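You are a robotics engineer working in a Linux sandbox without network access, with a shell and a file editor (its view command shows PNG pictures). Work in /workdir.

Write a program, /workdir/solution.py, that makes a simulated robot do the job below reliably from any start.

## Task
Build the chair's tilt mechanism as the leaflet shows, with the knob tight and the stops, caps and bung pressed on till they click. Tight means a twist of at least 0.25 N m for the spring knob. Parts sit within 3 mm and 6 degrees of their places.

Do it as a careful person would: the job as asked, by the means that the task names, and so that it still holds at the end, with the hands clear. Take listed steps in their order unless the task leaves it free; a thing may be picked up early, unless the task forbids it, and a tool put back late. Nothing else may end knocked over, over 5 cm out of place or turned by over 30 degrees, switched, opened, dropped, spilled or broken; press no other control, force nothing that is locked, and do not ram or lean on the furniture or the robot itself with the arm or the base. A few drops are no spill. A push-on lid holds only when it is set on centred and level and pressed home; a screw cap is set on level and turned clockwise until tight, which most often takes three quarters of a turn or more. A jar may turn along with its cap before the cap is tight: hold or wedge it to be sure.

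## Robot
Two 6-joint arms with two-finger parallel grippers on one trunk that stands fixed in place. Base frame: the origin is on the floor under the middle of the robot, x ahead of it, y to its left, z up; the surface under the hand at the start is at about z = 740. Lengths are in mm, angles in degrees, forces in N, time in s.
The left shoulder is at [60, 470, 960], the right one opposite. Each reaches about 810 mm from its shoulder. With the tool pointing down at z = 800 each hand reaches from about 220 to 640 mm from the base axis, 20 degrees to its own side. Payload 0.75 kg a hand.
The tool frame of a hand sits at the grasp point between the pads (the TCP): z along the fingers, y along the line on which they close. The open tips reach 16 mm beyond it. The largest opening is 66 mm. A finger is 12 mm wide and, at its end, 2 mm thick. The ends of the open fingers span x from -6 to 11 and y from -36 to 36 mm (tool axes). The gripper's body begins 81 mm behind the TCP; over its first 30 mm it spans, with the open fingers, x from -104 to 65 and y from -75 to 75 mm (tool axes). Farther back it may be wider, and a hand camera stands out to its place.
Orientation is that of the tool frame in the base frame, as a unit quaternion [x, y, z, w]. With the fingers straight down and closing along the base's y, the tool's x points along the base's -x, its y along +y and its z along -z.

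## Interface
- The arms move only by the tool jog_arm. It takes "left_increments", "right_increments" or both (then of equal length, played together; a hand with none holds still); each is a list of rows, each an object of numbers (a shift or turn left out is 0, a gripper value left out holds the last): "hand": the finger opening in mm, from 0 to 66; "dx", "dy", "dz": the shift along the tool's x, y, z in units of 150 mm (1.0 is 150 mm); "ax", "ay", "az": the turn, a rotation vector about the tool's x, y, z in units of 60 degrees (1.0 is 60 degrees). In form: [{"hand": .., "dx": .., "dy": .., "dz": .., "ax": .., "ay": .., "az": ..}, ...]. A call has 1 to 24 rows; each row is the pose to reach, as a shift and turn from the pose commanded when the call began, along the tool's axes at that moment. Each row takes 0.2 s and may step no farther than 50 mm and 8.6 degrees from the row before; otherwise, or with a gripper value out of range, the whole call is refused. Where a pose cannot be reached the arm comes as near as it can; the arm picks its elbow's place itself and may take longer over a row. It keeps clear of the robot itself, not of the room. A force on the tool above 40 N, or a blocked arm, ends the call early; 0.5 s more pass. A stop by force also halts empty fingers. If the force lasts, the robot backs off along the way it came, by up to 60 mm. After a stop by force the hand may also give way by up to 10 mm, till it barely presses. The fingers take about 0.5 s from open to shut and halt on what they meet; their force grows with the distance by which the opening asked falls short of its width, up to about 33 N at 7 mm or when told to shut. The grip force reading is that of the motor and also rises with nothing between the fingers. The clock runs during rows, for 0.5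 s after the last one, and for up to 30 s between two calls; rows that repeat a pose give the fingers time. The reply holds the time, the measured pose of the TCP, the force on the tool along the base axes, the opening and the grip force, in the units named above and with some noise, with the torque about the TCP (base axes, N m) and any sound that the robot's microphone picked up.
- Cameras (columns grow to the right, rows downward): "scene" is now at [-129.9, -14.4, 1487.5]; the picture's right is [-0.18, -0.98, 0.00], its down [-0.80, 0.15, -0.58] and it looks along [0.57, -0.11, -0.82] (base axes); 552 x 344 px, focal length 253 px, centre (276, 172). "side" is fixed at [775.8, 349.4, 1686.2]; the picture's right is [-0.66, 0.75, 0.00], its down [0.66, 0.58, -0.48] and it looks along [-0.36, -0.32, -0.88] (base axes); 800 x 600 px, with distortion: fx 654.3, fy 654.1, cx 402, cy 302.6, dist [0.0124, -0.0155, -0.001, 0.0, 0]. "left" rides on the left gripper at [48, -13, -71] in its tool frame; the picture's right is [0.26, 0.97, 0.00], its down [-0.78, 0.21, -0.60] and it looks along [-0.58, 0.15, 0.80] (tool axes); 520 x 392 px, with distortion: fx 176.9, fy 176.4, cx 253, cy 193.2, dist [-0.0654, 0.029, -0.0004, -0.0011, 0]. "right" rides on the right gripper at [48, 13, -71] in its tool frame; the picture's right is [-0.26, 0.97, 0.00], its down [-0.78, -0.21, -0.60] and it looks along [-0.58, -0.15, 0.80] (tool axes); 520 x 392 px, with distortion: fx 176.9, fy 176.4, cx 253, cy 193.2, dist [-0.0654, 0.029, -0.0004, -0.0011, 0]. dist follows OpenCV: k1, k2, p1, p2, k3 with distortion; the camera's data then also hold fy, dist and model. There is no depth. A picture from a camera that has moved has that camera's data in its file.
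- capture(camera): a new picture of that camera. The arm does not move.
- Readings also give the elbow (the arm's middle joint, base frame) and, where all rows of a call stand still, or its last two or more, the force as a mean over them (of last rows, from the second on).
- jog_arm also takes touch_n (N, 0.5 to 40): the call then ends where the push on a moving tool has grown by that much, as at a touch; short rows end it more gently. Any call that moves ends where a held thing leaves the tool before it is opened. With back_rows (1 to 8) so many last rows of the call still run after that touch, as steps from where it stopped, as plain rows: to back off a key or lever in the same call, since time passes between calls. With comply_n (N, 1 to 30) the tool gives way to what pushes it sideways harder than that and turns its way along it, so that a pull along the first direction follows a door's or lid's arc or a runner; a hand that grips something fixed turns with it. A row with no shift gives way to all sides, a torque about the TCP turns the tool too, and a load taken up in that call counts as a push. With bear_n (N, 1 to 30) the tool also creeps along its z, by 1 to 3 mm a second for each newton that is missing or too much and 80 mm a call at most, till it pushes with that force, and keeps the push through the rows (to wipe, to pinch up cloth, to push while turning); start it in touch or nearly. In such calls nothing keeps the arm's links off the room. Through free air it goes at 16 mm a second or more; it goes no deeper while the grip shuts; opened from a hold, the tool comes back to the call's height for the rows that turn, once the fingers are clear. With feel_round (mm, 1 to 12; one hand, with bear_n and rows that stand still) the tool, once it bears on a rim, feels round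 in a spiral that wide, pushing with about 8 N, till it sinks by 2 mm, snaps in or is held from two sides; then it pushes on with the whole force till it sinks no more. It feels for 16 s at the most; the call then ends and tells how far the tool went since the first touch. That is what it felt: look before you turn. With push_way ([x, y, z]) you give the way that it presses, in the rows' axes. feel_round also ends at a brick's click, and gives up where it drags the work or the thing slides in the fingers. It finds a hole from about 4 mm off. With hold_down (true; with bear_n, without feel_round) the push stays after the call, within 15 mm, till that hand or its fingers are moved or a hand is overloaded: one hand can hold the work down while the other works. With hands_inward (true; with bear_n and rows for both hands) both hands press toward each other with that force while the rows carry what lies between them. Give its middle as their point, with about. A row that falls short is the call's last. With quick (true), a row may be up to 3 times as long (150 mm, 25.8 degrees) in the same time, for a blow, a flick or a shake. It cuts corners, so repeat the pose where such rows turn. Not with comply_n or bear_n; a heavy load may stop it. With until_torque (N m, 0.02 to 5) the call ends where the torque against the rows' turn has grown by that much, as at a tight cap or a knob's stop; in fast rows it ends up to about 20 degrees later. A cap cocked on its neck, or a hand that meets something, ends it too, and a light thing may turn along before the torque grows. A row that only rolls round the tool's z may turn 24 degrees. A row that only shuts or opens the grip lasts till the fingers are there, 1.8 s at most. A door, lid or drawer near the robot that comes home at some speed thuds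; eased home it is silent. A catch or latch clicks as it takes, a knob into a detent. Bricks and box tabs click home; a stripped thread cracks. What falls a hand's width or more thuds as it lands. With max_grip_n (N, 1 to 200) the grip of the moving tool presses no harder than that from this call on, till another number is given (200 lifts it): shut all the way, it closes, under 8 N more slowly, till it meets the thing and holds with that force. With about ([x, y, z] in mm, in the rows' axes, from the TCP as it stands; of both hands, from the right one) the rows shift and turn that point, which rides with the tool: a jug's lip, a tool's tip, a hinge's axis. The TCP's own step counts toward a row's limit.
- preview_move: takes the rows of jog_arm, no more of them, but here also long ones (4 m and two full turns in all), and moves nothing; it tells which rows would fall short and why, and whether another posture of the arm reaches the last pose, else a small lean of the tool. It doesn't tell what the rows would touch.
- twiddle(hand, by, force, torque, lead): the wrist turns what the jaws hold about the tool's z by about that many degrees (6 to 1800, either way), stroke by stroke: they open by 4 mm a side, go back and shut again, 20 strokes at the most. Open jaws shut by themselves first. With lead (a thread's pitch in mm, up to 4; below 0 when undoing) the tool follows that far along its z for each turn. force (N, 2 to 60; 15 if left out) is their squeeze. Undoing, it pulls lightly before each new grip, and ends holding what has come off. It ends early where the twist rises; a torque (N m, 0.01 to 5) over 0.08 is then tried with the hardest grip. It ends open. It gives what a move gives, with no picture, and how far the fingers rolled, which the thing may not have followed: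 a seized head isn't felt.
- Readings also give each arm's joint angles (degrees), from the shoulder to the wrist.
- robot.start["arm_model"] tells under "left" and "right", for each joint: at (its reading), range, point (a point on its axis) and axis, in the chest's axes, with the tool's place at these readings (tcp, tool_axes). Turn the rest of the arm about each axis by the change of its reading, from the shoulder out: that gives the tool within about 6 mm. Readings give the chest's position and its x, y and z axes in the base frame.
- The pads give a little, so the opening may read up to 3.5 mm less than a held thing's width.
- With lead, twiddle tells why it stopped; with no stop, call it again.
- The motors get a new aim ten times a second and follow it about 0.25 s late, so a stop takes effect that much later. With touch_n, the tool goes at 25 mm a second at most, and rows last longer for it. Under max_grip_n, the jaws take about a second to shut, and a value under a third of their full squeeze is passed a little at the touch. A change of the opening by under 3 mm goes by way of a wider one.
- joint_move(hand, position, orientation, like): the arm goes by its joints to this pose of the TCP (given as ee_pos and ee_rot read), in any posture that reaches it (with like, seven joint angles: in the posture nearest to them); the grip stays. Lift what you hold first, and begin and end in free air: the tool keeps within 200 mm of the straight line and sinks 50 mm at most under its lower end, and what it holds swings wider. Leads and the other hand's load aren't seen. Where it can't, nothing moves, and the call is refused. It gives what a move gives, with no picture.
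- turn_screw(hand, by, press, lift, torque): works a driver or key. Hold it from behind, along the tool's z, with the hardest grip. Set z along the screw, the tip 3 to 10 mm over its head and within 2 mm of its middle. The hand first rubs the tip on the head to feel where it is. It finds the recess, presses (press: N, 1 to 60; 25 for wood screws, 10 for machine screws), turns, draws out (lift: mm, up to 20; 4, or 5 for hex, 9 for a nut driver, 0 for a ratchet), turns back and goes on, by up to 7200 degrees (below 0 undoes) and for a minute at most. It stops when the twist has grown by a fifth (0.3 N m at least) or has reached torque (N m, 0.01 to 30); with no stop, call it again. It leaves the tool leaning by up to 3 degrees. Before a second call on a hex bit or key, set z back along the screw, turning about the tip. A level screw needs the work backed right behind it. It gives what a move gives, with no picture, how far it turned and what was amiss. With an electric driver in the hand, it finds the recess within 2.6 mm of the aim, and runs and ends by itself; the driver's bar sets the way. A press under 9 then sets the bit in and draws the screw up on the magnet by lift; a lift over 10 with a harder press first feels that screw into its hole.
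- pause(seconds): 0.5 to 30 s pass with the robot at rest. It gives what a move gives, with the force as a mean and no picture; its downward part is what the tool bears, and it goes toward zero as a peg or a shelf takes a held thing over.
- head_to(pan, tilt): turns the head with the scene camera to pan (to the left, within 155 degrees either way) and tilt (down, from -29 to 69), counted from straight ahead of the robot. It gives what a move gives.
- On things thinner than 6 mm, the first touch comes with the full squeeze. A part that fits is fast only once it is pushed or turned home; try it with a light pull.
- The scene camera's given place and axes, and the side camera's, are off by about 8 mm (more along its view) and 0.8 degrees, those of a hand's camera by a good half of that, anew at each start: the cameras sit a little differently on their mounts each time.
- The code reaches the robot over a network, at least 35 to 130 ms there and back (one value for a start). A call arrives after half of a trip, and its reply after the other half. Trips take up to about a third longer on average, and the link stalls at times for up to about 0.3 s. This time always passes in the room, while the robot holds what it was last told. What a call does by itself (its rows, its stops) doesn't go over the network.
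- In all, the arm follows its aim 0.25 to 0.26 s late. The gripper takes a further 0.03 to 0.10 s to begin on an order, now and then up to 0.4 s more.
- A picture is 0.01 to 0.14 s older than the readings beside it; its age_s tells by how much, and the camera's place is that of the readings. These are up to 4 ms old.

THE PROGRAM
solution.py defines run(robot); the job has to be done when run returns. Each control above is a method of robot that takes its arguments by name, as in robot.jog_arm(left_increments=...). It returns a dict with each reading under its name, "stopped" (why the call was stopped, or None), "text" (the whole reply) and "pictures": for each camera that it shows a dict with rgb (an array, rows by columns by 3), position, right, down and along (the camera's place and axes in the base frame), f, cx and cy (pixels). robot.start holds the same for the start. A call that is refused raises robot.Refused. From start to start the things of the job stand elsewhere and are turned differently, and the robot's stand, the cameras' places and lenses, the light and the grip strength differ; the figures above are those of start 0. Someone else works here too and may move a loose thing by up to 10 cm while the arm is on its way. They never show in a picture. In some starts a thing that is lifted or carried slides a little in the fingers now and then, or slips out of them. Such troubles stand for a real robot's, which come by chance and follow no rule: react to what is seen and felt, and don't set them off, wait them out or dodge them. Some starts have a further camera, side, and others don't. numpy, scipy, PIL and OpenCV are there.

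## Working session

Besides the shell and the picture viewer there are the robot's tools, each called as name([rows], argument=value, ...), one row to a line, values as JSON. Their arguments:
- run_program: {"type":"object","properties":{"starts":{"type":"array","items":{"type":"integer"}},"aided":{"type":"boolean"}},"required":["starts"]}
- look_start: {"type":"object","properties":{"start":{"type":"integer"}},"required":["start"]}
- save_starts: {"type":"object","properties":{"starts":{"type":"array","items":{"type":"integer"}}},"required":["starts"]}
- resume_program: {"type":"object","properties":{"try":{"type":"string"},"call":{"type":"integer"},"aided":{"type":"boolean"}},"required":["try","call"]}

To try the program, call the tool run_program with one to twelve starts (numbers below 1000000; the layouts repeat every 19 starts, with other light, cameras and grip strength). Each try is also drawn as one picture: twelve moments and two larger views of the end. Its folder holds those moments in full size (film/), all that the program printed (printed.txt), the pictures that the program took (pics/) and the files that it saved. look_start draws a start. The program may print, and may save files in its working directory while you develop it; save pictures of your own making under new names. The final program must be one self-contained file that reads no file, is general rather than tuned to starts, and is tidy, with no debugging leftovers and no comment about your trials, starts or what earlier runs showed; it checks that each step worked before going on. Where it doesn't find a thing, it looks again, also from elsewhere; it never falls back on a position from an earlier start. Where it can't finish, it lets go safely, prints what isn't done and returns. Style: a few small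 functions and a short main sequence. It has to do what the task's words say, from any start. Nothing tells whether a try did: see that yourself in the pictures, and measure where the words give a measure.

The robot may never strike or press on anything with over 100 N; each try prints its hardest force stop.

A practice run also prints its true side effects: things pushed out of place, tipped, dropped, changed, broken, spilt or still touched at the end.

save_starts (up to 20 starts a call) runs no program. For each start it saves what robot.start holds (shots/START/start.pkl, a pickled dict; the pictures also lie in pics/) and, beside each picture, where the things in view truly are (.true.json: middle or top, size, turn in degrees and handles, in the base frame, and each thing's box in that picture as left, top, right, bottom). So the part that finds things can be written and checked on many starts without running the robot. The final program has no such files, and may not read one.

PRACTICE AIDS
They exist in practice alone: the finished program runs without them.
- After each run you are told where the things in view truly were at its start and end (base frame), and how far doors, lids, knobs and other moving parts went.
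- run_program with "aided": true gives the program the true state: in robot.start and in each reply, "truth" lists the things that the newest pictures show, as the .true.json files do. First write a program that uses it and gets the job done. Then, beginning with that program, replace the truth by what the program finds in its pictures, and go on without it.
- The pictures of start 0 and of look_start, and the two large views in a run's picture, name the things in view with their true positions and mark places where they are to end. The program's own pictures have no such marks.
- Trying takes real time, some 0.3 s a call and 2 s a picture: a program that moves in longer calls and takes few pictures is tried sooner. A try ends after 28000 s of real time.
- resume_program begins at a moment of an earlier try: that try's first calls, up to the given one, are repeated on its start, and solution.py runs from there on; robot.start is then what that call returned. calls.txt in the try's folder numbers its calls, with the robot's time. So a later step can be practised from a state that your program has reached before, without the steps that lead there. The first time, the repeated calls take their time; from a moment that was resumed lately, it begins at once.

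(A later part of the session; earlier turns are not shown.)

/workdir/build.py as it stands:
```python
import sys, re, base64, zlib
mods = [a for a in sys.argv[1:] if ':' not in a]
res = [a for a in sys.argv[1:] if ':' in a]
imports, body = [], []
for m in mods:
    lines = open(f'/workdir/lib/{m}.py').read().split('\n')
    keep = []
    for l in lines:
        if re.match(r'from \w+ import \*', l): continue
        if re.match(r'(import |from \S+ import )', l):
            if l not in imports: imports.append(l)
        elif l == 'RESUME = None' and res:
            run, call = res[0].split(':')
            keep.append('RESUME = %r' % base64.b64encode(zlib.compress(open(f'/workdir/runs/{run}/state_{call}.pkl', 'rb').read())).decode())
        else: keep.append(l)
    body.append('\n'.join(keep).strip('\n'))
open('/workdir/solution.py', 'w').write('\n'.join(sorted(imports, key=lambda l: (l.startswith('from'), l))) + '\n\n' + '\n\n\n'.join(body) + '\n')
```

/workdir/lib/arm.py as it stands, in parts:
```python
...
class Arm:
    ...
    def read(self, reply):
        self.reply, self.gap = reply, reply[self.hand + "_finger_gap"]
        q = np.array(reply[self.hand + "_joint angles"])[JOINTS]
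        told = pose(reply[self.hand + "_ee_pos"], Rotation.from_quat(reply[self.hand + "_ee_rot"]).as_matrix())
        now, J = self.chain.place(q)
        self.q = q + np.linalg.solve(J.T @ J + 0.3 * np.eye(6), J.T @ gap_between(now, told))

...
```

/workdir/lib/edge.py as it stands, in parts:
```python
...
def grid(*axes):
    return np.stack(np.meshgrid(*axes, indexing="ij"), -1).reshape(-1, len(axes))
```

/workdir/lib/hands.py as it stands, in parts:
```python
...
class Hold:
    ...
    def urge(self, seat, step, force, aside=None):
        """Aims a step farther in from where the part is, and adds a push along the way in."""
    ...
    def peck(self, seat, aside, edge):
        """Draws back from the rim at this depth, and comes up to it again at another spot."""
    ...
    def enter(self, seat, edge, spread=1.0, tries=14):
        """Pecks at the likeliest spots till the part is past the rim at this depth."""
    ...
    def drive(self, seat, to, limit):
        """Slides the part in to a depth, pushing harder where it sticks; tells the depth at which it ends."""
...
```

```bash
cd /workdir; cat lib/hands.py lib/aid.py lib/dbg.py lib/x7.py lib/x9.py
```

```text
from plan import *
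from dbg import *


class Bench:
    """What is known of the things on the table. Fitted parts have their places in the plate's frame."""

    def __init__(self, arms, plate):
        self.arms, self.plate, self.loose, self.fitted, self.trays = arms, plate, [], [], []

    def work(self):
        return [(MODELS["plate"], self.plate)] + [(MODELS[p.name], self.plate @ p.place) for p in self.fitted]

    def bodies(self, but=None):
        return self.work() + [(MODELS[p.name], p.place) for p in self.loose if p is not but]

    def other(self, arm):
        return self.arms[arm is self.arms[0]]


def in_camera(arm, view, bodies):
    back = inv(arm.camera(view))
    return [(solids, back @ T) for solids, T in bodies]


def refine(arm, view, name, guess, about, spread, bodies, tries=None):
    """A part's pose from a guess whose spread is given along the axes of the pose 'about'."""
    C, others = inv(arm.camera(view)), arm.fingers(view) + in_camera(arm, view, bodies)

    def where(x):
        return C @ about @ to_pose(x) @ inv(about) @ guess

    first = np.zeros(6)
    if tries is not None:
        first = tries[np.argmax(scan(view, (MODELS[name], where(first)), others, np.array([where(x) for x in tries])))]
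    x, cover, (count,) = fit([(view, MODELS[name], where, lambda x: others)], spread, (6, 4, 3, 2), first, 1.5, name == "rocker")
    say('   refine', name, x, count, fit.wider)
    return inv(C) @ where(x), count


def relock(bench, arm, view, doubt, held=()):
    """Finds the plate anew in a picture; it may be so many mm from where it was."""
    C, other = inv(arm.camera(view)), bench.other(arm)
    level = flat(*bench.plate[:2, 3], yaw_of(bench.plate))
    fixed = arm.fingers(view) + in_camera(arm, view, list(held) + [(hand_model(other.gap), other.true())])

    def where(x):
        return C @ level @ to_pose(x)

    def others(x):
        return fixed + [(MODELS[p.name], where(x) @ p.place) for p in bench.fitted]

    steps = np.arange(-doubt, doubt + 0.1, 3.0)
    tries = grid(steps, steps, [0], [0], [0], steps / 2)
    first = tries[np.argmax(scan(view, (MODELS["plate"], where(np.zeros(6))), others(np.zeros(6)), np.array([where(x) for x in tries]), 3, 6))]
    x, cover, (count,) = fit([(view, MODELS["plate"], where, others)], (doubt, doubt, 1.3, 0.5, 0.5, doubt / 2), (8, 5, 3, 2, 2), first)
    say('   plate', x, count, np.sqrt(np.diag(cover)))
    bench.plate = level @ to_pose(x)
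    return count


def noted(arm, view, items):
    C = inv(arm.camera(view))
    arm.robot.notes.append((arm.robot.n - 1, arm.hand, arm.mount, view.gap, [(n, C @ T) for n, T in items]))


def fingertip_pose(point, heading, pitch):
    return pose(point, tool_axes(heading, pitch)) @ pose((-3.3, 0, -16))


def brace(bench, arm, spots, busy):
    """Holds the plate down with shut fingers at one of the spots, clear of the other hand's poses."""
    bodies = [GROUND] + bench.bodies() + [(hand_model(50), T) for T in busy]

    def cost(spot, heading, pitch):
        T = fingertip_pose(apply(bench.plate, spot), heading, pitch)
        c = strain(arm, T) + strain(arm, pose(50 * Z) @ T) + abs(pitch) / 10
        return c if c == np.inf else c + crowding(pose(5 * Z) @ T, 10, bodies)

    c, spot, heading, pitch = min((cost(s, h, p), s, h, p) for s in spots for h in range(0, 360, 30) for p in range(-30, 45, 15))
    say('brace', arm.hand, c, spot, heading, pitch)
    arm.travel(fingertip_pose(apply(bench.plate, spot) + 50 * Z, heading, pitch), 0)
    relock(bench, arm, arm.look(), 6)
    T = fingertip_pose(apply(bench.plate, spot), heading, pitch)
    arm.move(pose(10 * Z) @ T, within=2.5)
    arm.move(pose(-1.5 * Z) @ T, trust=0, step=4)
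    arm.push(-16 * Z, arm.q, (3.3, 0, 16), steps=5)
    say('   braced', gap_between(T, arm.true()), arm.reply[arm.hand + '_ft_force'])


def unbrace(arm):
    arm.relax()
    arm.move(pose(50 * Z) @ arm.true(), step=15)


class Hold:
    """A part in a hand."""

    def __init__(self, bench, arm, name, place):
        self.bench, self.arm, self.name, self.kind, self.clicked = bench, arm, name, KINDS[name], False
        held = inv(arm.true()) @ place
        spot = apply(held, self.kind.spot) * (1, 0, 1)
        self.held = self.taken = pose(spot, frame(held[:3, 2] * (1, 0, 1), held[:3, 0])) @ pose(-self.kind.spot)

    def place(self):
        return self.arm.true() @ self.held

    def offset(self, seat):
        """Where the part is in the frame of its seat on the plate."""
        return to_vector(inv(self.bench.plate @ seat) @ self.place())

    def tool(self, seat, out, aside=(0, 0)):
        """The tool pose that has the part so far out of its seat."""
        return self.bench.plate @ seat @ pose((*aside, out)) @ inv(self.held)

    def sight(self, doubt):
        """Looks again at the part in the fingers and at the plate."""
        arm, bench = self.arm, self.bench
        view = arm.look()
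        tool = arm.true(view.q)
        relock(bench, arm, view, doubt, [(MODELS[self.name], tool @ self.held)])
        about = pose(apply(tool @ self.taken, self.kind.spot), tool[:3, :3])
        part, count = refine(arm, view, self.name, tool @ self.taken, about, (1.2, 0.5, 1.2, 0.5, 1.0, 0.5), bench.work())
        self.held = inv(tool) @ part
        noted(arm, view, [(self.name, part), ('plate', bench.plate)] + [(p.name, bench.plate @ p.place) for p in bench.fitted])

    def note(self, label, seat):
        say('    ', label, self.offset(seat), self.arm.reply[self.arm.hand + '_ft_force'], [l[:60] for l in extra(self.arm.reply)], '#%d' % self.arm.robot.n)

    def urge(self, seat, step, force, aside=None):
        """Aims a step farther in from where the part is, and adds a push along the way in."""
        at, way = self.offset(seat), -(self.bench.plate @ seat)[:3, 2]
        q = self.arm.solve(self.tool(seat, at[2] - step, at[:2] if aside is None else aside))
        self.arm.push(force * way, q, apply(self.held, self.kind.spot), way)
        self.clicked |= "snap" in self.arm.reply["text"]
        self.note('urge %.1f %d' % (step, force), seat)
        return self.offset(seat)

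    def peck(self, seat, aside, edge):
        """Draws back from the rim at this depth, and comes up to it again at another spot."""
        arm, path, q = self.arm, [], self.arm.q
        for a, out in [(self.offset(seat)[:2], edge + 3), (aside, edge + 3)] + [(aside, edge + d) for d in (1.5, 0, -1.5)]:
            q = arm.solve(self.tool(seat, out, a), q)
            path.append(q)
        arm.follow(path, trust=0)
        self.note('peck', seat)
        return self.offset(seat)

    def enter(self, seat, edge, spread=1.0, tries=14):
        """Pecks at the likeliest spots till the part is past the rim at this depth."""
        spots = grid(*[np.arange(-5, 5.1, 0.25)] * 2)
        chance, drift = np.exp(-0.5 * ((spots / spread) ** 2).sum(1)), np.zeros(2)
        for _ in range(tries):
            goal = spots[np.argmax(cv2.GaussianBlur(chance.reshape(41, 41), (0, 0), 3))]
            landed = self.peck(seat, goal - drift, edge)[:2]
            drift += 0.5 * (landed - goal)
            for force in (2, 4):
                if self.urge(seat, 2, force)[2] < edge - 4 or self.clicked:
                    return True
            chance *= 1 - 0.8 * np.exp(-np.linalg.norm(spots - landed, axis=1) ** 4)
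        return False

    def drive(self, seat, to, limit):
        """Slides the part in to a depth, pushing harder where it sticks; tells the depth at which it ends."""
        at, force, step = self.offset(seat), 2, 4
        while at[2] > to and force <= limit and not self.clicked:
            last, at = at, self.urge(seat, min(step, max(at[2] - to, 1)), force)
            free = last[2] - at[2] > 0.5 * step + 0.5
            force, step = (max(force - 2, 2), min(2 * step, 8)) if free else (force + 2.5, 1.5)
        return at[2]

    def let_go(self, back=45):
        self.arm.relax()
        self.arm.grip(self.kind.width + 10)
        self.arm.move(self.arm.true() @ pose(-back * Z), step=10)


def take(bench, arm, part, G):
    kind = KINDS[part.name]
    arm.travel(part.place @ G @ pose(-45 * Z), 66)
    view = arm.look()
    steps, lying = np.arange(-9, 9.1, 1.5), abs(part.place[2, 2]) < 0.9 or kind.spins
    tries = grid(steps, steps, [0], [0], [0], np.arange(-2, 3) * 2.0 if lying else [0])
    part.place, count = refine(arm, view, part.name, part.place, pose(apply(part.place, kind.spot)), (8, 8, 1, 0.3, 0.3, 4 if lying else 0.01), bench.bodies(part), tries)
    noted(arm, view, [(part.name, part.place)])
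    T = part.place @ G
    arm.move(T @ pose(-25 * Z), min(kind.width + 12, 66), 2)
    arm.move(T @ pose(-10 * Z), within=2)
    arm.move(T, within=1.5, step=5)
    say('grasp', part.name, 'off', to_vector(inv(T) @ arm.true()))
    hold = Hold(bench, arm, part.name, part.place)
    arm.grip(0)
    arm.jog([arm.aim] * 2)
    gap = arm.gap
    arm.move(pose(35 * Z) @ arm.true(), step=10)
    say('   gap', gap, arm.gap, extra(arm.reply))
    bench.loose.remove(part)
    return hold


def offer(hold, seat):
    entry = hold.kind.entry
    hold.arm.travel(hold.tool(seat, entry + 12))
    hold.sight(6)
    hold.arm.move(hold.tool(seat, entry + 5), within=1.5)
    hold.sight(3)
    hold.note('offered', seat)
from plan import *

NAMES = {'socket rocker': 'rocker', 'pivot bush': 'bush', 'pivot pin': 'pin', 'paddle lever': 'lever', 'spring seat': 'seat', 'tension spring': 'spring',
         'thrust washer': 'washer', 'tilt stop': 'stop', 'pin cap': 'pin cap', 'lever cap': 'lever cap', 'spring knob': 'knob', 'socket bung': 'bung'}


def from_truth(truth):
    out, yaws = [], {1: 0, -1: 0}
    for t in truth:
        if t['name'] == 'socket rocker' and t['centre'][1] > 150: yaws[1] = t['yaw']
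        if t['name'] == 'spring seat' and t['centre'][1] < -150: yaws[-1] = t['yaw'] + 90
    for t in truth:
        n, c = NAMES.get(t['name']), np.array(t['centre'], float)
        if n is None: continue
        side = 1 if c[1] > 0 else -1
        if n == 'rocker': T = flat(*c[:2], t['yaw'], 774) @ pose(-17 * Y)
        elif t['tilt'] > 60:
            axis = turn(Z, yaws[side]) @ Y * side
            T = pose(c - axis * t['size'][2] / 2, frame(axis, Z))
        else: T = pose((*c[:2], t['foot_top_z'][0]))
        out.append(Part(n, T))
    return out
from arm import *
import pickle, io, base64, zlib, time
np.set_printoptions(precision=2, suppress=True, linewidth=200)
RESUME = None


class Tap:
    """Logs every call."""
    def __init__(s, robot):
        s.r, s.start, s.Refused, s.log, s.n = robot, robot.start, robot.Refused, [], 0
        s.notes, s.seen, s.base = [], [], 0
        s.note(robot.start)
    def note(s, out):
        if out.get('truth'): s.seen = out['truth']
    def __getattr__(s, name):
        def call(**k):
            out = getattr(s.r, name)(**k)
            s.n += 1
            s.log.append((name, k, out)); s.note(out)
            return out
        return call
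    def save(s):
        pickle.dump((s.start, s.log, s.base), open('log.pkl', 'wb'))
        pickle.dump(s.notes, open('notes.pkl', 'wb'))


def thing(truth, name, near=None):
    L = [t for t in truth if t['name'] == name]
    if near is not None: L.sort(key=lambda t: np.linalg.norm(np.array(t['centre'][:2]) - near[:2]))
    return L[0] if L else None


def say(*a):
    with open('out.txt', 'a') as f: print(*a, file=f)


def extra(reply):
    return [l for l in reply['text'].split('\n') if l and not l.startswith(('left_', 'right_', 'chest', 'head pan', 'time_s', 'left joints', 'right joints', 'stops so far'))]


def checkpoint(tap, state, label=''):
    names = {id(v): k for k, v in globals().items() if isinstance(v, type)}
    class P(pickle.Pickler):
        def persistent_id(s, o):
            if o is tap: return 'robot'
            if isinstance(o, type) and id(o) in names: return names[id(o)]
            if isinstance(o, dict) and 'pictures' in o: return 'reply'
    b = io.BytesIO(); P(b).dump((tap.n, state))
    open('state_%d.pkl' % tap.n, 'wb').write(b.getvalue())
    say('CHECKPOINT', tap.n, label)


def restore(tap):
    class U(pickle.Unpickler):
        def persistent_load(s, k):
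            return tap if k == 'robot' else tap.start if k == 'reply' else globals()[k]
    tap.n, state = U(io.BytesIO(zlib.decompress(base64.b64decode(RESUME)))).load()
    tap.base = tap.n
    return state
from aid import *
from hands import *


def fresh(bench):
    robot = bench.arms[0].robot
    robot.capture(camera='side')
    return robot.seen


def report(bench, name):
    truth = bench.arms[0].robot.seen
    p = thing(truth, 'cheek plate')
    P = flat(*p['centre'][:2], p['yaw'])
    for t in truth:
        if NAMES.get(t['name']) == name:
            say('TRUE', name, apply(inv(P), t['centre']), t['yaw'] - p['yaw'], t['tilt'], t['foot_top_z'], 'plate', p['centre'], p['yaw'])


def step(bench, name, seat):
    kind, goal = KINDS[name], bench.plate @ seat
    side = np.sign(goal[1, 2])
    part = min([p for p in bench.loose if p.name == name and (name != 'bush' or p.place[1, 3] * side > 0)], key=lambda p: abs(p.place[1, 3]))
    arm = bench.arms[int(part.place[1, 3] < -60)]
    other = bench.arms[1 - bench.arms.index(arm)]
    if abs(other.true()[1, 3]) < 300: park(other)
    stage = 54 if name == 'pin' else 0
    B = [GROUND] + bench.bodies(part)
    cost, G, goal = plan_move(arm, part, goal @ pose(stage * Z), kind.entry + 12 - stage, B, B, [0] if name == 'knob' else None)
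    seat = inv(bench.plate) @ goal @ pose(-stage * Z)
    say('=====', name, arm.hand, cost, to_vector(G))
    hold = take(bench, arm, part, G)
    offer(hold, seat)
    e = kind.entry
    if name == 'knob':
        hold.advance(seat, [e, e - 2.5, e - 5])
        checkpoint(arm.robot, dict(bench=bench, hold=hold, seat=seat), 'knob on')
        for _ in range(3):
            arm.read(arm.robot.twiddle(hand=arm.hand, by=1080, force=15, torque=0.4, lead=1.5))
            hold.note('twiddle', seat)
            if arm.reply['stopped']: break
        arm.aim = arm.q + SAG
    else:
        if not hold.advance(seat, [e, e - 2.5, e - 5]):
            if 'snap' not in arm.reply['text']: hold.feel(seat)
        now = hold.offset(seat)[2]
        if 'snap' not in arm.reply['text'] and now < e - 3:
            outs = list(np.linspace(now, stage, int(abs(now - stage) / 9) + 2)[1:])
            if not hold.advance(seat, outs) and 'snap' not in arm.reply['text'] and hold.offset(seat)[2] > stage + 5:
                hold.press(seat, (4, 8))
                if hold.offset(seat)[2] > stage + 5: hold.advance(seat, [o for o in outs if o < hold.offset(seat)[2]])
        if name == 'pin':
            hold.sight(2)
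            arm.relax()
            arm.grip(34)
            place = hold.place()
            arm.move(pose(place[:3, 2] * 52) @ arm.true(), within=1.2, step=10)
            hold.held = inv(arm.true()) @ place
            hold.kind = Kind((0, 0, 132), 19, 5, 0, 0)
            arm.grip(0)
            say('regrip', arm.gap)
            hold.sight(2)
            if not hold.advance(seat, [50, 44, 38, 34, 28, 20, 12, 6, 0]) and hold.offset(seat)[2] > 5: hold.feel(seat)
        if 'snap' not in arm.reply['text'] and name not in ('rocker', 'seat', 'spring', 'washer'):
            hold.press(seat, (4, 7, 10, 13) if abs(goal[2, 2]) < 0.5 else (5, 10, 15, 20, 25))
    hold.sight(2)
    hold.note('seen', seat)
    hold.let_go()
    bench.fitted.append(Part(name, seat))
    view = arm.look()
    noted(arm, view, [(name, bench.plate @ seat), ('plate', bench.plate)] + [(p.name, bench.plate @ p.place) for p in bench.fitted[:-1]])
    report(bench, name)


def run(robot):
    robot = Tap(robot)
    try:
        S = restore(robot)
        if 'bench' not in S:
            S = dict(bench=Bench(S['arms'], S['plate']))
            S['bench'].loose = from_truth(fresh(S['bench']))
            say([p.name for p in S['bench'].loose])
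        bench = S['bench']
        for name, seat in STEPS[len(bench.fitted):UPTO]:
            step(bench, name, seat)
            checkpoint(robot, dict(bench=bench), name)
    finally:
        robot.save()

UPTO = 7
from x7 import *


def step(bench, name, seat):
    kind, goal = KINDS[name], bench.plate @ seat
    side = np.sign(goal[1, 2])
    part = min([p for p in bench.loose if p.name == name and (name != 'bush' or p.place[1, 3] * side > 0)], key=lambda p: abs(p.place[1, 3]))
    arm = bench.arms[int(part.place[1, 3] < -60)]
    other = bench.other(arm)
    stage = 54 if name == 'pin' else 0
    B = [GROUND] + bench.bodies(part)
    cost, G, goal = plan_move(arm, part, goal @ pose(stage * Z), kind.entry + 12 - stage, B, B, [0] if name == 'knob' else None)
    seat = inv(bench.plate) @ goal @ pose(-stage * Z)
    say('=====', name, arm.hand, cost, to_vector(G))
    level = abs(goal[2, 2]) < 0.5
    if level and getattr(bench, 'braced', None) is not other:
        if getattr(bench, 'braced', None) is arm: unbrace(arm)
        if abs(arm.true()[1, 3]) < 300: park(arm)
        brace(bench, other, [(-62 * other.side, y, 4) for y in ((18, 25, 40) if seat[1, 3] > -30 else (-35, -88))], [goal @ G])
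        bench.braced = other
    if not level:
        if getattr(bench, 'braced', None) is not None: unbrace(bench.braced)
        bench.braced = None
        if abs(other.true()[1, 3]) < 300: park(other)
    hold = take(bench, arm, part, G)
    offer(hold, seat)
    e = kind.entry
    if name == 'knob':
        hold.peck(seat, (0, 0), e)
        hold.urge(seat, 2, 3)
        hold.urge(seat, 2, 4)
        checkpoint(arm.robot, dict(bench=bench, hold=hold, seat=seat), 'knob on')
        for _ in range(3):
            arm.read(arm.robot.twiddle(hand=arm.hand, by=1080, force=15, torque=0.4, lead=1.5))
            hold.note('twiddle', seat)
            say(extra(arm.reply))
            if arm.reply['stopped']: break
        arm.aim = arm.q + SAG
    else:
        if not hold.enter(seat, e): raise Trouble('no entry')
        hold.drive(seat, stage if stage else -2, 10 if stage or name in ('seat', 'spring', 'washer') else 16)
        if name == 'pin':
            hold.sight(3)
            arm.relax()
            arm.grip(34)
            place = hold.place()
            arm.move(pose(place[:3, 2] * 52) @ arm.true(), within=1.2, step=10)
            hold.held = hold.taken = inv(arm.true()) @ place
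            hold.kind = Kind((0, 0, 132), 19, 5, 0, 0)
            arm.grip(0)
            say('regrip', arm.gap)
            hold.sight(3)
            hold.drive(seat, -2, 16)
        arm.relax()
    hold.sight(3)
    hold.note('seen', seat)
    hold.let_go()
    bench.fitted.append(Part(name, seat))
    view = arm.look()
    relock(bench, arm, view, 3)
    noted(arm, view, [(name, bench.plate @ seat), ('plate', bench.plate)] + [(p.name, bench.plate @ p.place) for p in bench.fitted[:-1]])
    report(bench, name)


def run(robot):
    robot = Tap(robot)
    try:
        bench = restore(robot)['bench']
        for name, seat in STEPS[len(bench.fitted):UPTO]:
            step(bench, name, seat)
            checkpoint(robot, dict(bench=bench), name)
    finally:
        robot.save()

UPTO = 10
```

```bash
cd /workdir; cat lib/edge.py; cat runs/029_start15/out.txt | cut -c1-170; cat show.py tmp/dry.py tmp/heard.py
```

```text
from geo import *

HUES = {"yellow": (0.16, -1.0), "red": (1.1, -0.08), "blue": (-0.35, 0.5), "orange": (0.83, -0.66),
        "green": (-0.65, -0.34), "brass": (0.2, -0.75)}


def look_of(view, paint):
    """A map that is high where the picture has this paint."""
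    if paint not in view.maps:
        if "rgb" not in view.maps:
            small = view.rgb[::4, ::4].reshape(-1, 3) + 4
            grey = small[(np.ptp(np.log(small), axis=1) < 0.3) & (small.mean(1) > 70)]
            white = np.median(grey / grey[:, 1:2], axis=0) if len(grey) > 200 else np.ones(3)
            view.maps["rgb"] = np.log(cv2.GaussianBlur(view.rgb, (0, 0), 0.6) / white + 8).astype(np.float32)
        r, g, b = cv2.split(view.maps["rgb"])
        tint = np.hypot(r - g, b - g)
        if paint == "":
            out = 0 * g
        elif paint in ("dark", "finger"):
            out = -np.maximum(g, r)
        elif paint in ("steel", "white"):
            out = 0.5 * b - 1.5 * tint
        else:
            along = unit(HUES[paint])
            u, v = (r - g) * along[0] + (b - g) * along[1], (r - g) * along[1] - (b - g) * along[0]
            out = np.clip(u - np.abs(v), 0, 1.5)
        view.maps[paint] = out.astype(np.float32)
    return view.maps[paint]


def sample(image, pixels):
    p = pixels.astype(np.float32)
    return cv2.remap(image, p[..., 0], p[..., 1], cv2.INTER_LINEAR, borderMode=cv2.BORDER_REPLICATE)


def outline(view, body, others=(), step=2.5, creases=False):
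    """The body's visible edges between unlike paints: points in its own frame, outward normals, paints."""
    solids, T = body
    rows = []
    for s in solids:
        e = s.edges(inv(T @ s.place)[:3, 3], step)
        rows.append(np.c_[apply(s.place, e[:, :3]), e[:, 3:] @ s.place[:3, :3].T])
    rows = np.vstack(rows)
    P = apply(T, rows[:, :3])
    uv = view.pixels(P)
    keep = (P[:, 2] > 15) & view.inside(uv, 4)
    rows, P, uv = rows[keep], P[keep], uv[keep]
    along = unit(view.pixels(P + 0.05 * rows[:, 3:] @ T[:3, :3].T) - uv)
    normal = np.c_[along[:, 1], -along[:, 0]]
    offsets = np.array([-2.0, -0.15, 0.15, 2.0])[:, None, None]
    depth, paint, face = (a.reshape(4, -1) for a in
                          cast([body, *others], view.rays(uv + offsets * normal).reshape(-1, 3)))
    far = np.linalg.norm(P, axis=1)
    keep = (depth[1:3].max(0) > far - 1.0) & (np.abs(depth[1:3].min(0) - far) < 4)
    keep &= (paint[1] != paint[2]) | (creases & (face[1] != face[2]))
    keep &= (paint[0] == paint[1]) & (paint[2] == paint[3]) & ~np.any(paint == "veil", axis=0)
    flip = depth[0] > depth[3]
    normal[flip], paint[:, flip] = -normal[flip], paint[::-1, flip]
    return rows[keep, :3], normal[keep], paint[1, keep], paint[2, keep]


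def contrast(view, pixels, behind, ahead):
    """For rows of pixels across edges: how much more each looks like the paint behind than the one ahead."""
    out = np.zeros(pixels.shape[:2], np.float32)
    for paints, sign in ((behind, 1), (ahead, -1)):
        for paint in set(paints):
            out[paints == paint] += sign * sample(look_of(view, paint), pixels[paints == paint])
    return out


def find_edges(view, uv, normal, behind, ahead, reach):
    """How far along its normal each edge lies in the picture, and how clear it is."""
    s = np.arange(-reach - 2, reach + 2.1, 0.5)
    pixels = uv[:, None] + s[:, None] * normal[:, None]
    level = contrast(view, pixels, behind, ahead)
    fall = level[:, 2:-6] - level[:, 6:-2]
    same = behind == ahead
    if same.any():
        level = sample(look_of(view, "dark"), pixels[same])
        fall[same] = np.abs(level[:, 2:-6] - level[:, 6:-2])
    best = (np.sqrt(np.maximum(fall, 0)) * np.exp(-0.5 * (s[4:-4] / (1.2 * reach)) ** 2)).argmax(1)
    rows = np.arange(len(uv))
    shift = s[4:-4][best]
    for _ in range(2):
        colours = sample(view.rgb, uv[:, None] + (shift[:, None] + np.arange(-4, 5) * 0.4)[..., None] * normal[:, None])
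        jump = colours[:, 0] - colours[:, -1]
        share = np.einsum("nsc,nc->ns", colours - colours[:, -1:], jump) / ((jump ** 2).sum(1)[:, None] + 1e-6)
        shift = shift + np.clip((np.clip(share, -0.2, 1.2).sum(1) - 4.5) * 0.4, -0.6, 0.6)
    clear = np.clip((fall[rows, best] - 0.06) / 0.2, 0, 1) * np.clip(np.linalg.norm(jump, axis=1) / 25, 0, 1)
    return shift, clear


def fit(scenes, spread, reaches=(8, 5, 3, 2), start=None, step=2.5, creases=False):
    """Moves models onto their edges in pictures.

    A scene is (view, solids, pose in the camera as a function of the unknowns, other bodies
    as such a function). The unknowns are expected at zero within their spread, and each
    outline may look a little too wide or narrow. Returns the unknowns, their covariance, and
    for each scene the count of edge points that fit and of all.
    """
    n = len(spread)
    spread = np.r_[spread, np.full(len(scenes), 0.4)]
    x = np.r_[np.zeros(n) if start is None else start, np.zeros(len(scenes))]
    for reach in reaches:
        found = []
        for view, solids, where, others in scenes:
            P, normal, behind, ahead = outline(view, (solids, where(x[:n])), others(x[:n]), step, creases)
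            uv = view.pixels(apply(where(x[:n]), P))
            shift, clear = find_edges(view, uv, normal, behind, ahead, reach) if len(P) else (uv[:, 0], uv[:, 0])
            found.append((view, where, P, normal, uv + shift[:, None] * normal, clear))

        def misses(x):
            return np.concatenate([((view.pixels(apply(where(x[:n]), P)) - goal) * normal).sum(1) + wider
                                   for (view, where, P, normal, goal, _), wider in zip(found, x[n:])])

        clear = np.concatenate([f[-1] for f in found])
        r = misses(x)
        J = np.column_stack([(misses(x + d) - r) / 0.01 for d in 0.01 * np.eye(len(x))])
        for scale in np.geomspace(reach, max(0.45, reach / 6), 6):
            w = clear / (1 + (r / scale) ** 2) ** 2 / max(1.0, scale) ** 2
            information = J.T @ (w[:, None] * J) + np.diag(spread ** -2)
            x = x - np.linalg.solve(information, J.T @ (w * r) + x / spread ** 2)
            r = misses(x)
    good = np.split((np.abs(r) < 1) & (clear > 0.2), np.cumsum([len(f[2]) for f in found])[:-1])
    fit.wider = x[n:]
    return x[:n], np.linalg.inv(information)[:n, :n], [(int(g.sum()), len(g)) for g in good]


def scan(view, body, others, moves, width=2.0, step=3.0):
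    """How well the body's outline suits the picture after each of these moves (poses in the camera)."""
    P, normal, behind, ahead = outline(view, body, others, step)
    if len(P) < 8:
        return np.zeros(len(moves))
    uv = view.pixels(np.einsum("mij,nj->nmi", moves[:, :3, :3], P) + moves[:, :3, 3])
    fall = sum(s * contrast(view, uv - s * width * normal[:, None], behind, ahead) for s in (1, -1))
    return np.tanh(fall / 0.6).mean(0)


def grid(*axes):
    return np.stack(np.meshgrid(*axes, indexing="ij"), -1).reshape(-1, len(axes))
===== bush left 5.984655823515361 [  8.74   0.    29.86 155.88   0.   -90.  ]
brace right 2.0895705768962585 (62, 40, 4) 150 0
   plate [ 0.01 -0.93  0.18  0.17 -0.2  -0.12] (82, 94) [0.34 0.28 0.76 0.38 0.3  0.18]
   braced [-0.85 -1.51  0.2  -0.52  0.44  0.08] [-2.8, -2.5, 26.4]
   refine bush [ 3.46 -0.23  0.18 -0.01  0.   -1.01] (83, 99) [0.13]
grasp bush off [ 0.6   1.09  0.7  -0.16 -0.13 -0.2 ]
   gap 22.3 22.3 []
   plate [-0.57 -0.12 -0.1   0.29  0.36  0.23] (141, 158) [0.18 0.21 0.24 0.14 0.25 0.06]
   refine bush [ 0.98  0.55 -0.54 -0.12  0.2   0.21] (49, 58) [0.24]
   plate [ 0.07  0.47 -0.19 -0.04  0.35  0.02] (122, 143) [0.18 0.38 0.3  0.24 0.29 0.08]
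   refine bush [ 1.11  0.44 -0.56 -0.12  0.32  0.2 ] (53, 58) [0.28]
     offered [ 0.47 -0.85 18.16 -0.23 -0.24 -0.54] [6.2, -5.7, -5.2] [] #254
     peck [ 1.43  0.61 15.1   0.27  0.11 -0.05] [-4.6, 6.1, 1.6] [] #255
     urge 2.0 2 [ 1.99 -0.04 13.86  0.21  0.01 -0.05] [-3.7, 5.7, 2.3] [] #256
     urge 2.0 4 [ 1.97  0.   13.79  0.24  0.23  0.12] [-3.0, 8.8, 1.8] [] #257
     peck [ 0.81 -0.07 13.34 -0.01  0.21 -0.19] [-5.1, 5.4, 1.7] [] #258
     urge 2.0 2 [ 0.59 -0.18 12.95  0.27  0.31 -0.12] [-4.3, 7.1, 0.7] [] #259
     urge 2.0 4 [ 0.49 -0.54 12.72  0.12  0.21 -0.02] [-5.9, 9.3, 0.8] [] #260
     peck [-0.27  0.98 13.79  0.16  0.18 -0.23] [-4.8, 6.3, 2.2] [] #261
     urge 2.0 2 [-0.14 -0.53 12.09  0.04  0.33 -0.11] [-4.6, 6.7, 0.0] [] #262
     urge 2.0 4 [ 0.14 -0.65 11.39  0.34  0.14  0.07] [-3.6, 7.5, 0.1] [] #263
     peck [-0.89 -0.13 15.16 -0.01  0.15 -0.27] [-4.5, 6.1, 2.6] [] #264
     urge 2.0 2 [ 0.41 -0.46 12.45 -0.02 -0.01 -0.23] [-1.3, 3.2, 1.0] [] #265
     urge 2.0 4 [ 0.27 -0.6  12.46 -0.    0.43  0.04] [-7.2, 11.7, 1.3] [] #266
     peck [-0.39 -2.   14.02 -0.07  0.07 -0.05] [-5.0, 6.4, 2.3] [] #267
     urge 2.0 2 [ 0.41 -1.22 12.87  0.2   0.01 -0.12] [-3.7, 6.0, 2.8] [] #268
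     urge 2.0 4 [ 0.3  -0.9  11.94  0.57 -0.01  0.21] [-3.2, 8.2, 1.1] [] #269
     peck [-0.98 -0.26 14.99  0.03  0.08 -0.15] [-4.5, 6.0, 1.8] [] #270
     urge 2.0 2 [ 0.81 -0.98 12.65  0.02  0.2  -0.14] [-5.6, 7.4, 1.4] [] #271
     urge 2.0 4 [ 0.25 -0.58 10.68  0.09  0.07  0.02] [-5.5, 8.8, 0.4] [] #272
     peck [ 1.33 -1.95 13.91 -0.2   0.07 -0.13] [-5.4, 5.7, 2.3] [] #273
     urge 2.0 2 [ 0.93 -0.94 13.17  0.19  0.16 -0.03] [-2.0, 5.0, 1.0] [] #274
     urge 2.0 4 [ 0.81 -0.98 12.99  0.39  0.19  0.1 ] [-4.8, 9.9, 1.1] [] #275
     peck [-1.43 -1.54 15.8  -0.01  0.36 -0.06] [-3.5, 4.0, 0.9] [] #276
     urge 2.0 2 [ 0.15 -1.62 13.03  0.14  0.11 -0.1 ] [-1.9, 4.8, 1.6] [] #277
     urge 2.0 4 [ 0.06 -0.92 12.53  0.28  0.11 -0.04] [-5.8, 10.7, 2.3] [] #278
     peck [ 1.41  0.95 13.71 -0.15  0.2  -0.29] [-6.4, 8.5, 3.3] [] #279
     urge 2.0 2 [ 0.97  1.28 13.72  0.05  0.47 -0.05] [-9.4, 12.1, 4.5] [] #280
     urge 2.0 4 [ 0.93  1.33 13.75  0.14  0.5   0.1 ] [-7.5, 12.9, 3.7] [] #281
     peck [ 0.55 -0.39 14.87  0.08 -0.14 -0.22] [-5.4, 6.3, 2.3] [] #282
     urge 2.0 2 [ 1.42 -0.43 13.56  0.3   0.03 -0.16] [-1.8, 4.5, 1.8] [] #283
     urge 2.0 4 [ 1.3  -0.48 13.59  0.46  0.36 -0.1 ] [-6.0, 10.5, 0.9] [] #284
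     peck [-0.26  0.74 13.81  0.21 -0.12 -0.15] [-5.1, 5.3, 2.0] [] #285
     urge 2.0 2 [ 0.17 -0.7  11.08  0.14  0.1  -0.08] [-5.0, 6.0, 2.5] [] #286
     urge 2.0 4 [ 0.06 -0.75 10.39  0.24  0.11  0.05] [-4.4, 6.9, 0.6] [] #287
     peck [ 0.48 -0.93 14.34  0.28  0.1  -0.19] [-3.8, 5.9, 1.9] [] #288
     urge 2.0 2 [ 1.25 -1.01 13.55  0.31  0.19 -0.13] [-5.2, 7.9, 3.1] [] #289
     urge 2.0 4 [ 1.02 -1.07 13.27  0.28  0.21 -0.04] [-5.7, 10.1, 0.2] [] #290
     peck [-2.22  1.92 13.68  0.21 -0.06 -0.08] [-5.0, 7.2, 2.3] [] #291
     urge 2.0 2 [-2.21  2.   13.59  0.33  0.13  0.02] [-5.0, 8.8, 3.9] [] #292
     urge 2.0 4 [-2.24  2.05 13.66  0.21  0.27  0.29] [-7.9, 15.0, 3.5] [] #293
     peck [-0.41  0.93 13.83  0.25  0.21 -0.06] [-4.7, 5.2, 1.0] [] #294
     urge 2.0 2 [ 0.2  -0.66 12.41 -0.04  0.18 -0.09] [-3.5, 6.7, 0.1] [] #295
     urge 2.0 4 [ 0.24 -0.68 11.24  0.09  0.27  0.12] [-3.8, 8.3, 1.3] [] #296
import sys;sys.path.insert(0,'/workdir/lib');sys.path.append('/workdir/dev')
from dbg import *
from sheet import sheet
run=sys.argv[1];st,log,*base=pickle.load(open(f'/workdir/runs/{run}/log.pkl','rb'));log=[('',)]*(base[0] if base else 0)+log;notes=pickle.load(open(f'/workdir/runs/{run}/notes.pkl','rb'))
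N={}
for n in notes: N[n[0]]=n
idx=[i for i,l in enumerate(log) if l[0]=='capture']
if len(sys.argv)<3: print([(i,log[i][1]['camera'][0]+('*' if i in N else '')) for i in idx]);sys.exit()
sel=[int(a) for a in sys.argv[2].split(',')];z=int(sys.argv[3]) if len(sys.argv)>3 else 2
crop=[int(a) for a in sys.argv[4].split(',')] if len(sys.argv)>4 else (0,260,60,460)
ims=[]
for i in sel:
    v=View(list(log[i][2]['pictures'].values())[0]);im=cv2.resize((255*(v.rgb/255)**.7).astype(np.uint8),None,fx=z,fy=z,interpolation=cv2.INTER_CUBIC)
    if i in N:
        _,h,mount,gap,B=N[i];B=[(MODELS[n] if isinstance(n,str) else n,T) for n,T in B];F=[(FINGERS[s],inv(mount)@pose(Y*s*gap/2)) for s in(-1,1)]
        for k,b in enumerate(B):
            P=outline(v,b,F+B[:k]+B[k+1:],2,False)[0]
            for p in v.pixels(apply(b[1],P)): cv2.circle(im,tuple(np.round(((p+.5)*z-.5)*16).astype(int)),11,[(0,255,0),(255,0,255),(0,255,255)][min(k,2)],-1,cv2.LINE_AA,4)
    ims.append(im[crop[0]*z:crop[1]*z,crop[2]*z:crop[3]*z])
sheet(ims,max(1,min(len(ims),1700//ims[0].shape[1])),labels=sel)
import sys,pickle,runpy
sys.path.insert(0,'/workdir')
g=runpy.run_path('/workdir/solution.py')
class R:
    start=pickle.load(open('/workdir/shots/15/start.pkl','rb')); Refused=Exception
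tap=g['Tap'](R()); S=g['restore'](tap)
exec(sys.argv[1],g['run'].__globals__|dict(S=S))
import sys;sys.path.insert(0,'/workdir/lib')
from dbg import *
run=sys.argv[1];st,log,*base=pickle.load(open(f'/workdir/runs/{run}/log.pkl','rb'));b=base[0] if base else 0
for i,(n,k,o) in enumerate(log):
    e=[l[:150] for l in extra(o) if 'truth' not in l and 'picture' not in l]
    if any('heard' in l for l in e) or o['stopped']: print(i+b+1,n,o['time_s'],e)
```

```bash
cd /workdir; sed -n 1,60p lib/skills.py; sed -n 1,152p lib/x5.py; ls start0/pics shots/0 shots/0/pics
```

```text
from world import *
from dbg import *


def refine(arm, view, name, guess, spread, doubt=0.0, bodies=(), creases=False, axes=None):
    """A part's pose in the room, from a guess whose spread is given along the axes (the room's if none)."""
    C, solids, others = inv(arm.camera(view)), MODELS[name], arm.fingers(view) + list(bodies)
    about = pose(guess[:3, 3], axes)

    def where(x):
        return C @ about @ to_pose(x) @ inv(about) @ guess

    first = np.zeros(6)
    if doubt:
        steps = np.arange(-doubt, doubt + 0.1, 1.5)
        tries = grid(steps, steps, [0], [0], [0], np.arange(-2, 3) * 2.0 if spread[5] > 3 else [0])
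        first = tries[np.argmax(scan(view, (solids, where(first)), others, np.array([where(x) for x in tries])))]
    x, cover, (count,) = fit([(view, solids, where, lambda x: others)], spread, (6, 4, 3, 2), first, 1.5, creases)
    say('   refine', name, x, count, np.sqrt(np.diag(cover)))
    return inv(C) @ where(x), count


def grasp_pose(point, heading, pitch, depth):
    R = tool_axes(heading, pitch)
    return pose(point - R @ (3.3, 0, depth), R)


def pick(arm, name, part, spot, heading, pitch, depth, opening, spread, force=200):
    T = grasp_pose(apply(part, spot), heading, pitch, depth)
    arm.travel(T @ pose(-50 * Z), 66)
    part, count = refine(arm, arm.look(), name, part, spread, 9)
    T = grasp_pose(apply(part, spot), heading, pitch, depth)
    arm.move(T @ pose(-22 * Z), opening, 1.5)
    arm.move(T, within=1.5, step=8)
    say('grasp', name, 'off', to_vector(inv(T) @ arm.true()))
    held = inv(arm.true()) @ part
    arm.grip(0, max_grip_n=force)
    arm.jog([arm.aim] * 2)
    say('   gap', arm.gap, arm.reply[arm.hand + '_grasp_force'], extra(arm.reply))
    held[1, 3] -= apply(held, spot)[1]
    arm.move(pose(35 * Z) @ arm.true(), step=10)
    say('   lifted gap', arm.gap, extra(arm.reply))
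    return held


def aligned(tool, held, goal, spin=False):
    """The tool pose that brings the held part to the goal; a round part keeps its spin."""
    if spin:
        return goal @ inv(held)
    now = tool @ held
    return pose(goal[:3, 3], frame(goal[:3, 2], now[:3, 0])) @ inv(held)


def sight(arm, name, held, plate, placed=(), creases=False):
    """Looks again at the held part and the plate."""
    view = arm.look()
    C, tool = arm.camera(view), arm.true(view.q)
    bodies = [(MODELS[n], inv(C) @ plate @ T) for n, T in placed]
    part, count = refine(arm, view, name, tool @ held, (2, 1, 2, 2, 3, 2), 0, bodies + [(MODELS["plate"], inv(C) @ plate)], creases, tool[:3, :3])
    seen, count, sd = lock_plate(arm, view, plate, 6, bodies + [(MODELS[name], inv(C) @ part)])
from skills import *


def note(arm, name, held, plate, seat, label):
    say('  ', label, to_vector(inv(plate @ seat) @ arm.true() @ held), 'call', arm.robot.n)


def release(arm, opening, back=45):
    arm.move(arm.true(), trust=0)
    arm.grip(opening)
    arm.move(arm.true() @ pose(-back * Z), step=10)


def enter(arm, name, held, plate, seat, depths, spin=False):
    for z in depths:
        arm.move(aligned(arm.true(), held, plate @ seat @ pose(z * Z), spin), trust=0.3 if z == depths[0] else 0)
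        at = to_vector(inv(plate @ seat) @ arm.true() @ held)
        say('    ', z, at, arm.reply[arm.hand + '_ft_force'], extra(arm.reply))
        if at[2] > z + 3.5: return False
    return True


def press(arm, name, held, plate, seat, forces, until='snap'):
    q, way = arm.q, -(plate @ seat)[:3, 2]
    for f in forces:
        arm.push(way * f, q, held[:3, 3])
        say('     press', f, to_vector(inv(plate @ seat) @ arm.true() @ held), arm.reply[arm.hand + '_ft_force'], extra(arm.reply))
        if until in arm.reply['text']: break
    arm.relax()


def fresh(S):
    robot = S['arms'][0].robot
    robot.capture(camera='side')
    S['truth'] = robot.seen


def relock(arm, plate, doubt=12):
    view = arm.look()
    seen, count, sd = lock_plate(arm, view, plate, doubt)
    t = thing(arm.robot.seen, 'cheek plate')
    P = arm.camera(view) @ seen
    say('   relock', to_vector(P), count, t and (t['centre'], t['yaw'], t['tilt']))
    return flat(*P[:2, 3], yaw_of(P))


def spin(arm, plate, by, heading):
    s = np.sign(by)
    def tool(plate, more=0, z=0):
        return grasp_pose(apply(plate, (0, -10, 12 + z)), yaw_of(plate) + heading - 54 * s + more, 0, 11)
    arm.travel(tool(plate, 0, 100), 36)
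    plate = relock(arm, plate)
    arm.move(tool(plate, 0, 45), within=1.5)
    arm.move(tool(plate), step=10)
    arm.grip(66)
    for more in np.linspace(0, by + 10 * s, 5)[1:]:
        arm.move(tool(plate, more), trust=0, step=10)
        arm.look()
        t = thing(arm.robot.seen, 'cheek plate')
        say('turn', more, gap_between(tool(plate, more), arm.true()), arm.reply[arm.hand + '_ft_torque'], arm.gap, extra(arm.reply), t and (t['centre'], t['yaw'], t['tilt']))
    plate = plate @ pose((0, -10, 0), turn(Z, by)) @ pose((0, 10, 0))
    arm.move(tool(plate), trust=0)
    arm.grip(36)
    arm.move(tool(plate, 0, 100))
    return relock(arm, plate, 18)


def shift(S):
    left, right = S['arms']
    plate = S['plate']
    T = grasp_pose(apply(plate, (38.2, -10, 12)), 180, 0, 11)
    right.travel(pose(70 * Z) @ T, 50)
    plate = relock(right, plate)
    T = grasp_pose(apply(plate, (38.2, -10, 12)), yaw_of(plate) - 90, 0, 11)
    right.move(T, 36, within=1.5, step=10)
    right.grip(0)
    right.jog([right.aim] * 2)
    say('gap', right.gap, right.reply['right_mean force'])
    held = inv(T) @ plate
    for _ in range(2):
        right.move(pose(2 * Z) @ flat(390, -45, -90) @ inv(held), step=10)
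    right.relax()
    plate = flat(*(right.true() @ held)[:2, 3], yaw_of(right.true() @ held))
    right.grip(36)
    right.move(pose(80 * Z) @ right.true())
    plate = relock(right, plate)
    plate = spin(right, plate, 110, 270)
    plate = spin(right, plate, -90 - yaw_of(plate), 270)
    S['plate'] = plate
    park(right)


def stops(S):
    left, right = S['arms']
    fresh(S)
    T = sorted([t for t in S['truth'] if t['name'] == 'tilt stop'], key=lambda t: -t['centre'][1])
    for k, (t, peg) in enumerate(zip(T[::-1], PEGS)):
        pitch = (20, 20, 38)[k]
        held = pick(left, 'stop', pose((*t['centre'][:2], t['foot_top_z'][0])), (0, 0, 8), (-80, -80, -100)[k], pitch, 11.5, (34, 34, 27)[k], (8, 8, .5, .3, .3, .01))
        seat = pose(np.add(peg, (0, 0, 4)))
        plate = S['plate']
        left.travel(aligned(pose(R=tool_axes((-80, -80, -50)[k], pitch)), held, plate @ seat @ pose(25 * Z)))
        held, plate = sight(left, 'stop', held, plate, S['placed'])
        left.move(aligned(left.true(), held, plate @ seat @ pose(12 * Z)), within=1.0, step=8)
        note(left, 'stop', held, plate, seat, 'before')
        if not enter(left, 'stop', held, plate, seat, (9.5, 7, 4.5, 2, 0)):
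            bear(left, -Z, 8, feel_round=4)
            note(left, 'stop', held, plate, seat, 'felt')
        if 'snap' not in left.reply['text']: press(left, 'stop', held, plate, seat, (6, 12, 18, 24))
        held, plate = sight(left, 'stop', held, plate, S['placed'])
        note(left, 'stop', held, plate, seat, 'seen')
        release(left, 30)
        S['placed'].append(('stop', seat))
        left.look()
        say(thing(left.robot.seen, 'tilt stop', apply(plate, peg)), apply(plate, peg))
        S['plate'] = plate


def rocker(S):
    left, right = S['arms']
    plate, placed = S['plate'], S['placed']
    t = thing(S['truth'], 'socket rocker')
    held = pick(left, 'rocker', flat(*t['centre'][:2], t['yaw'], 774) @ pose(-17 * Y), (0, -51, 26), t['yaw'], 20, 8, 56, (8, 8, 1.5, .5, .5, 5))
    seat = pose(PIVOT)
    left.travel(aligned(None, held, plate @ seat @ pose(95 * Z), True))
    held, plate = sight(left, 'rocker', held, plate, placed, True)
    left.move(aligned(None, held, plate @ seat @ pose(82 * Z), True), within=1.0)
    held, plate = sight(left, 'rocker', held, plate, placed, True)
    for z in (80, 77, 74, 71, 66, 55, 45, 35, 30, 25, 15, 5, 0, -3):
        left.move(aligned(None, held, plate @ seat @ pose(z * Z), True), trust=0.3 if z > 0 else 0)
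        at = to_vector(inv(plate @ seat) @ left.true() @ held)
        say(z, at, left.reply['left_ft_force'], extra(left.reply))
        if at[2] > z + 5: break
    held, plate = sight(left, 'rocker', held, plate, placed, True)
    note(left, 'rocker', held, plate, seat, 'seen')
    release(left, 56, 60)
    left.look()
    say(thing(left.robot.seen, 'socket rocker'), thing(left.robot.seen, 'cheek plate'))
    placed.append(('rocker', seat))


def run(robot):
    robot = Tap(robot)
    try:
        S = restore(robot)
        steps = [shift, stops, rocker]
        while S['stage'] < len(steps):
            steps[S['stage']](S)
            S['stage'] += 1
            checkpoint(robot, S, S['stage'])
    finally:
        robot.save()
shots/0:
pics
start.pkl

shots/0/pics:
000_left.json
000_left.png
000_left.true.json
000_right.json
000_right.png
000_right.true.json
000_scene.json
000_scene.png
000_scene.true.json
000_side.json
000_side.png
000_side.true.json

start0/pics:
000_left.json
000_left.png
000_right.json
000_right.png
000_scene.json
000_scene.png
000_side.json
000_side.png
```

```bash
cd /workdir; python - <<'E'
import re
s=open('lib/hands.py').read()
a=s.index('    def enter(self'); b=s.index('    def drive(self')
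s=s[:a]+'''    def enter(self, seat, edge, spread=1.0, tries=14):
        """Pecks at the likeliest spots till the part is past the rim at this depth."""
        spots, ends, drift = grid(*[np.arange(-5, 5.1, 0.25)] * 2), [], np.zeros(2)
        for _ in range(tries):
            chance = np.exp(-0.5 * ((spots / spread) ** 2).sum(1))
            for end in ends:
                sunk = end[2] < max(e[2] for e in ends) - 0.7
                chance *= 1 + (3 if sunk else -0.8) * np.exp(-np.linalg.norm(spots - end[:2], axis=1) ** 4)
            goal = spots[np.argmax(cv2.GaussianBlur(chance.reshape(41, 41), (0, 0), 3))]
            at = self.peck(seat, goal - drift, edge)
            for force in (2, 4, 6, 7, 8, 9):
                last, at = at, self.urge(seat, 2, force)
                if at[2] < edge - 4 or self.clicked:
                    return True
                if force >= 6 and last[2] - at[2] < 0.3:
                    break
            drift += 0.5 * (at[:2] - goal)
            ends.append(at)
        return False

'''+s[b:]
open('lib/hands.py','w').write(s)
E
python build.py geo edge parts arm world plan dbg aid hands x7 x9 016_start15:233
```

```text
(no output)
```

resume_program(try="016_start15", call=233, aided=true)

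```text
start 15: the program crashed; ended at 707 s after 270 calls; force stops 0; side effects: tilt base is still touched; picture: runs/030_start15/film.png
truly, at the start (base frame, mm): cheek plate middle [410.0, -15.0, 786.0], turned -90.0 degrees; socket rocker middle [549.0, 329.0, 785.0], turned -1.0 degrees; pivot bush middle [379.0, 311.0, 776.0], turned 89.0 degrees; pivot bush middle [345.0, -263.0, 776.0], turned 90.0 degrees; pivot pin middle [270.0, -333.0, 776.0], turned -25.0 degrees; paddle lever middle [304.0, 334.0, 776.0], turned -53.0 degrees; spring seat middle [420.0, -260.0, 766.0], turned -90.0 degrees; tension spring middle [585.0, -368.0, 762.0], turned 125.0 degrees; thrust washer middle [420.0, -402.0, 764.0], turned -90.0 degrees; tilt stop middle [341.0, 334.0, 758.0], turned -4.0 degrees; tilt stop middle [429.0, 98.0, 746.0], turned 40.0 degrees; tilt stop middle [361.0, 174.0, 746.0], turned -120.0 degrees; pin cap middle [381.0, 394.0, 776.0], turned 7.0 degrees; lever cap middle [345.0, -349.0, 776.0], turned 63.0 degrees; spring knob middle [312.0, -188.0, 756.0], turned -89.0 degrees; socket bung middle [497.0, -452.0, 752.0], turned 45.0 degrees
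truly, at the end (base frame, mm): cheek plate middle [382.0, -30.0, 786.0], turned -59.0 degrees; socket rocker middle [388.0, -25.0, 781.0], turned -58.0 degrees; pivot bush middle [349.0, 5.0, 770.0], turned -151.0 degrees; pivot bush middle [396.0, -71.0, 770.0], turned 32.0 degrees; pivot pin middle [374.0, -36.0, 769.0], turned -149.0 degrees; paddle lever middle [303.0, 53.0, 768.0], turned -83.0 degrees; spring seat middle [435.0, -144.0, 785.0], turned -87.0 degrees; tension spring middle [585.0, -368.0, 762.0], turned 125.0 degrees; thrust washer middle [457.0, -341.0, 743.0], turned 159.0 degrees; tilt stop middle [465.0, 7.0, 750.0], turned 151.0 degrees; tilt stop middle [310.0, -50.0, 750.0], turned 46.0 degrees; pin cap middle [321.0, 11.0, 755.0], turned -131.0 degrees; lever cap middle [479.0, -70.0, 749.0], turned 164.0 degrees; spring knob middle [320.0, -214.0, 756.0], turned -103.0 degrees; socket bung middle [496.0, -452.0, 752.0], turned 48.0 degrees; spring board middle [406.0, -214.0, 780.0], turned -88.0 degrees
Traceback (most recent call last):
  File "solution.py", line 1266, in run
    step(bench, name, seat)
    ~~~~^^^^^^^^^^^^^^^^^^^
  File "solution.py", line 1222, in step
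    offer(hold, seat)
    ~~~~~^^^^^^^^^^^^
  File "solution.py", line 1105, in offer
    hold.arm.travel(hold.tool(seat, entry + 12))
    ~~~~~~~~~~~~~~~^^^^^^^^^^^^^^^^^^^^^^^^^^^^^
  File "solution.py", line 639, in travel
    raise Trouble("the %s arm was stopped" % self.hand)
<run_path>.Trouble: the right arm was stopped
```

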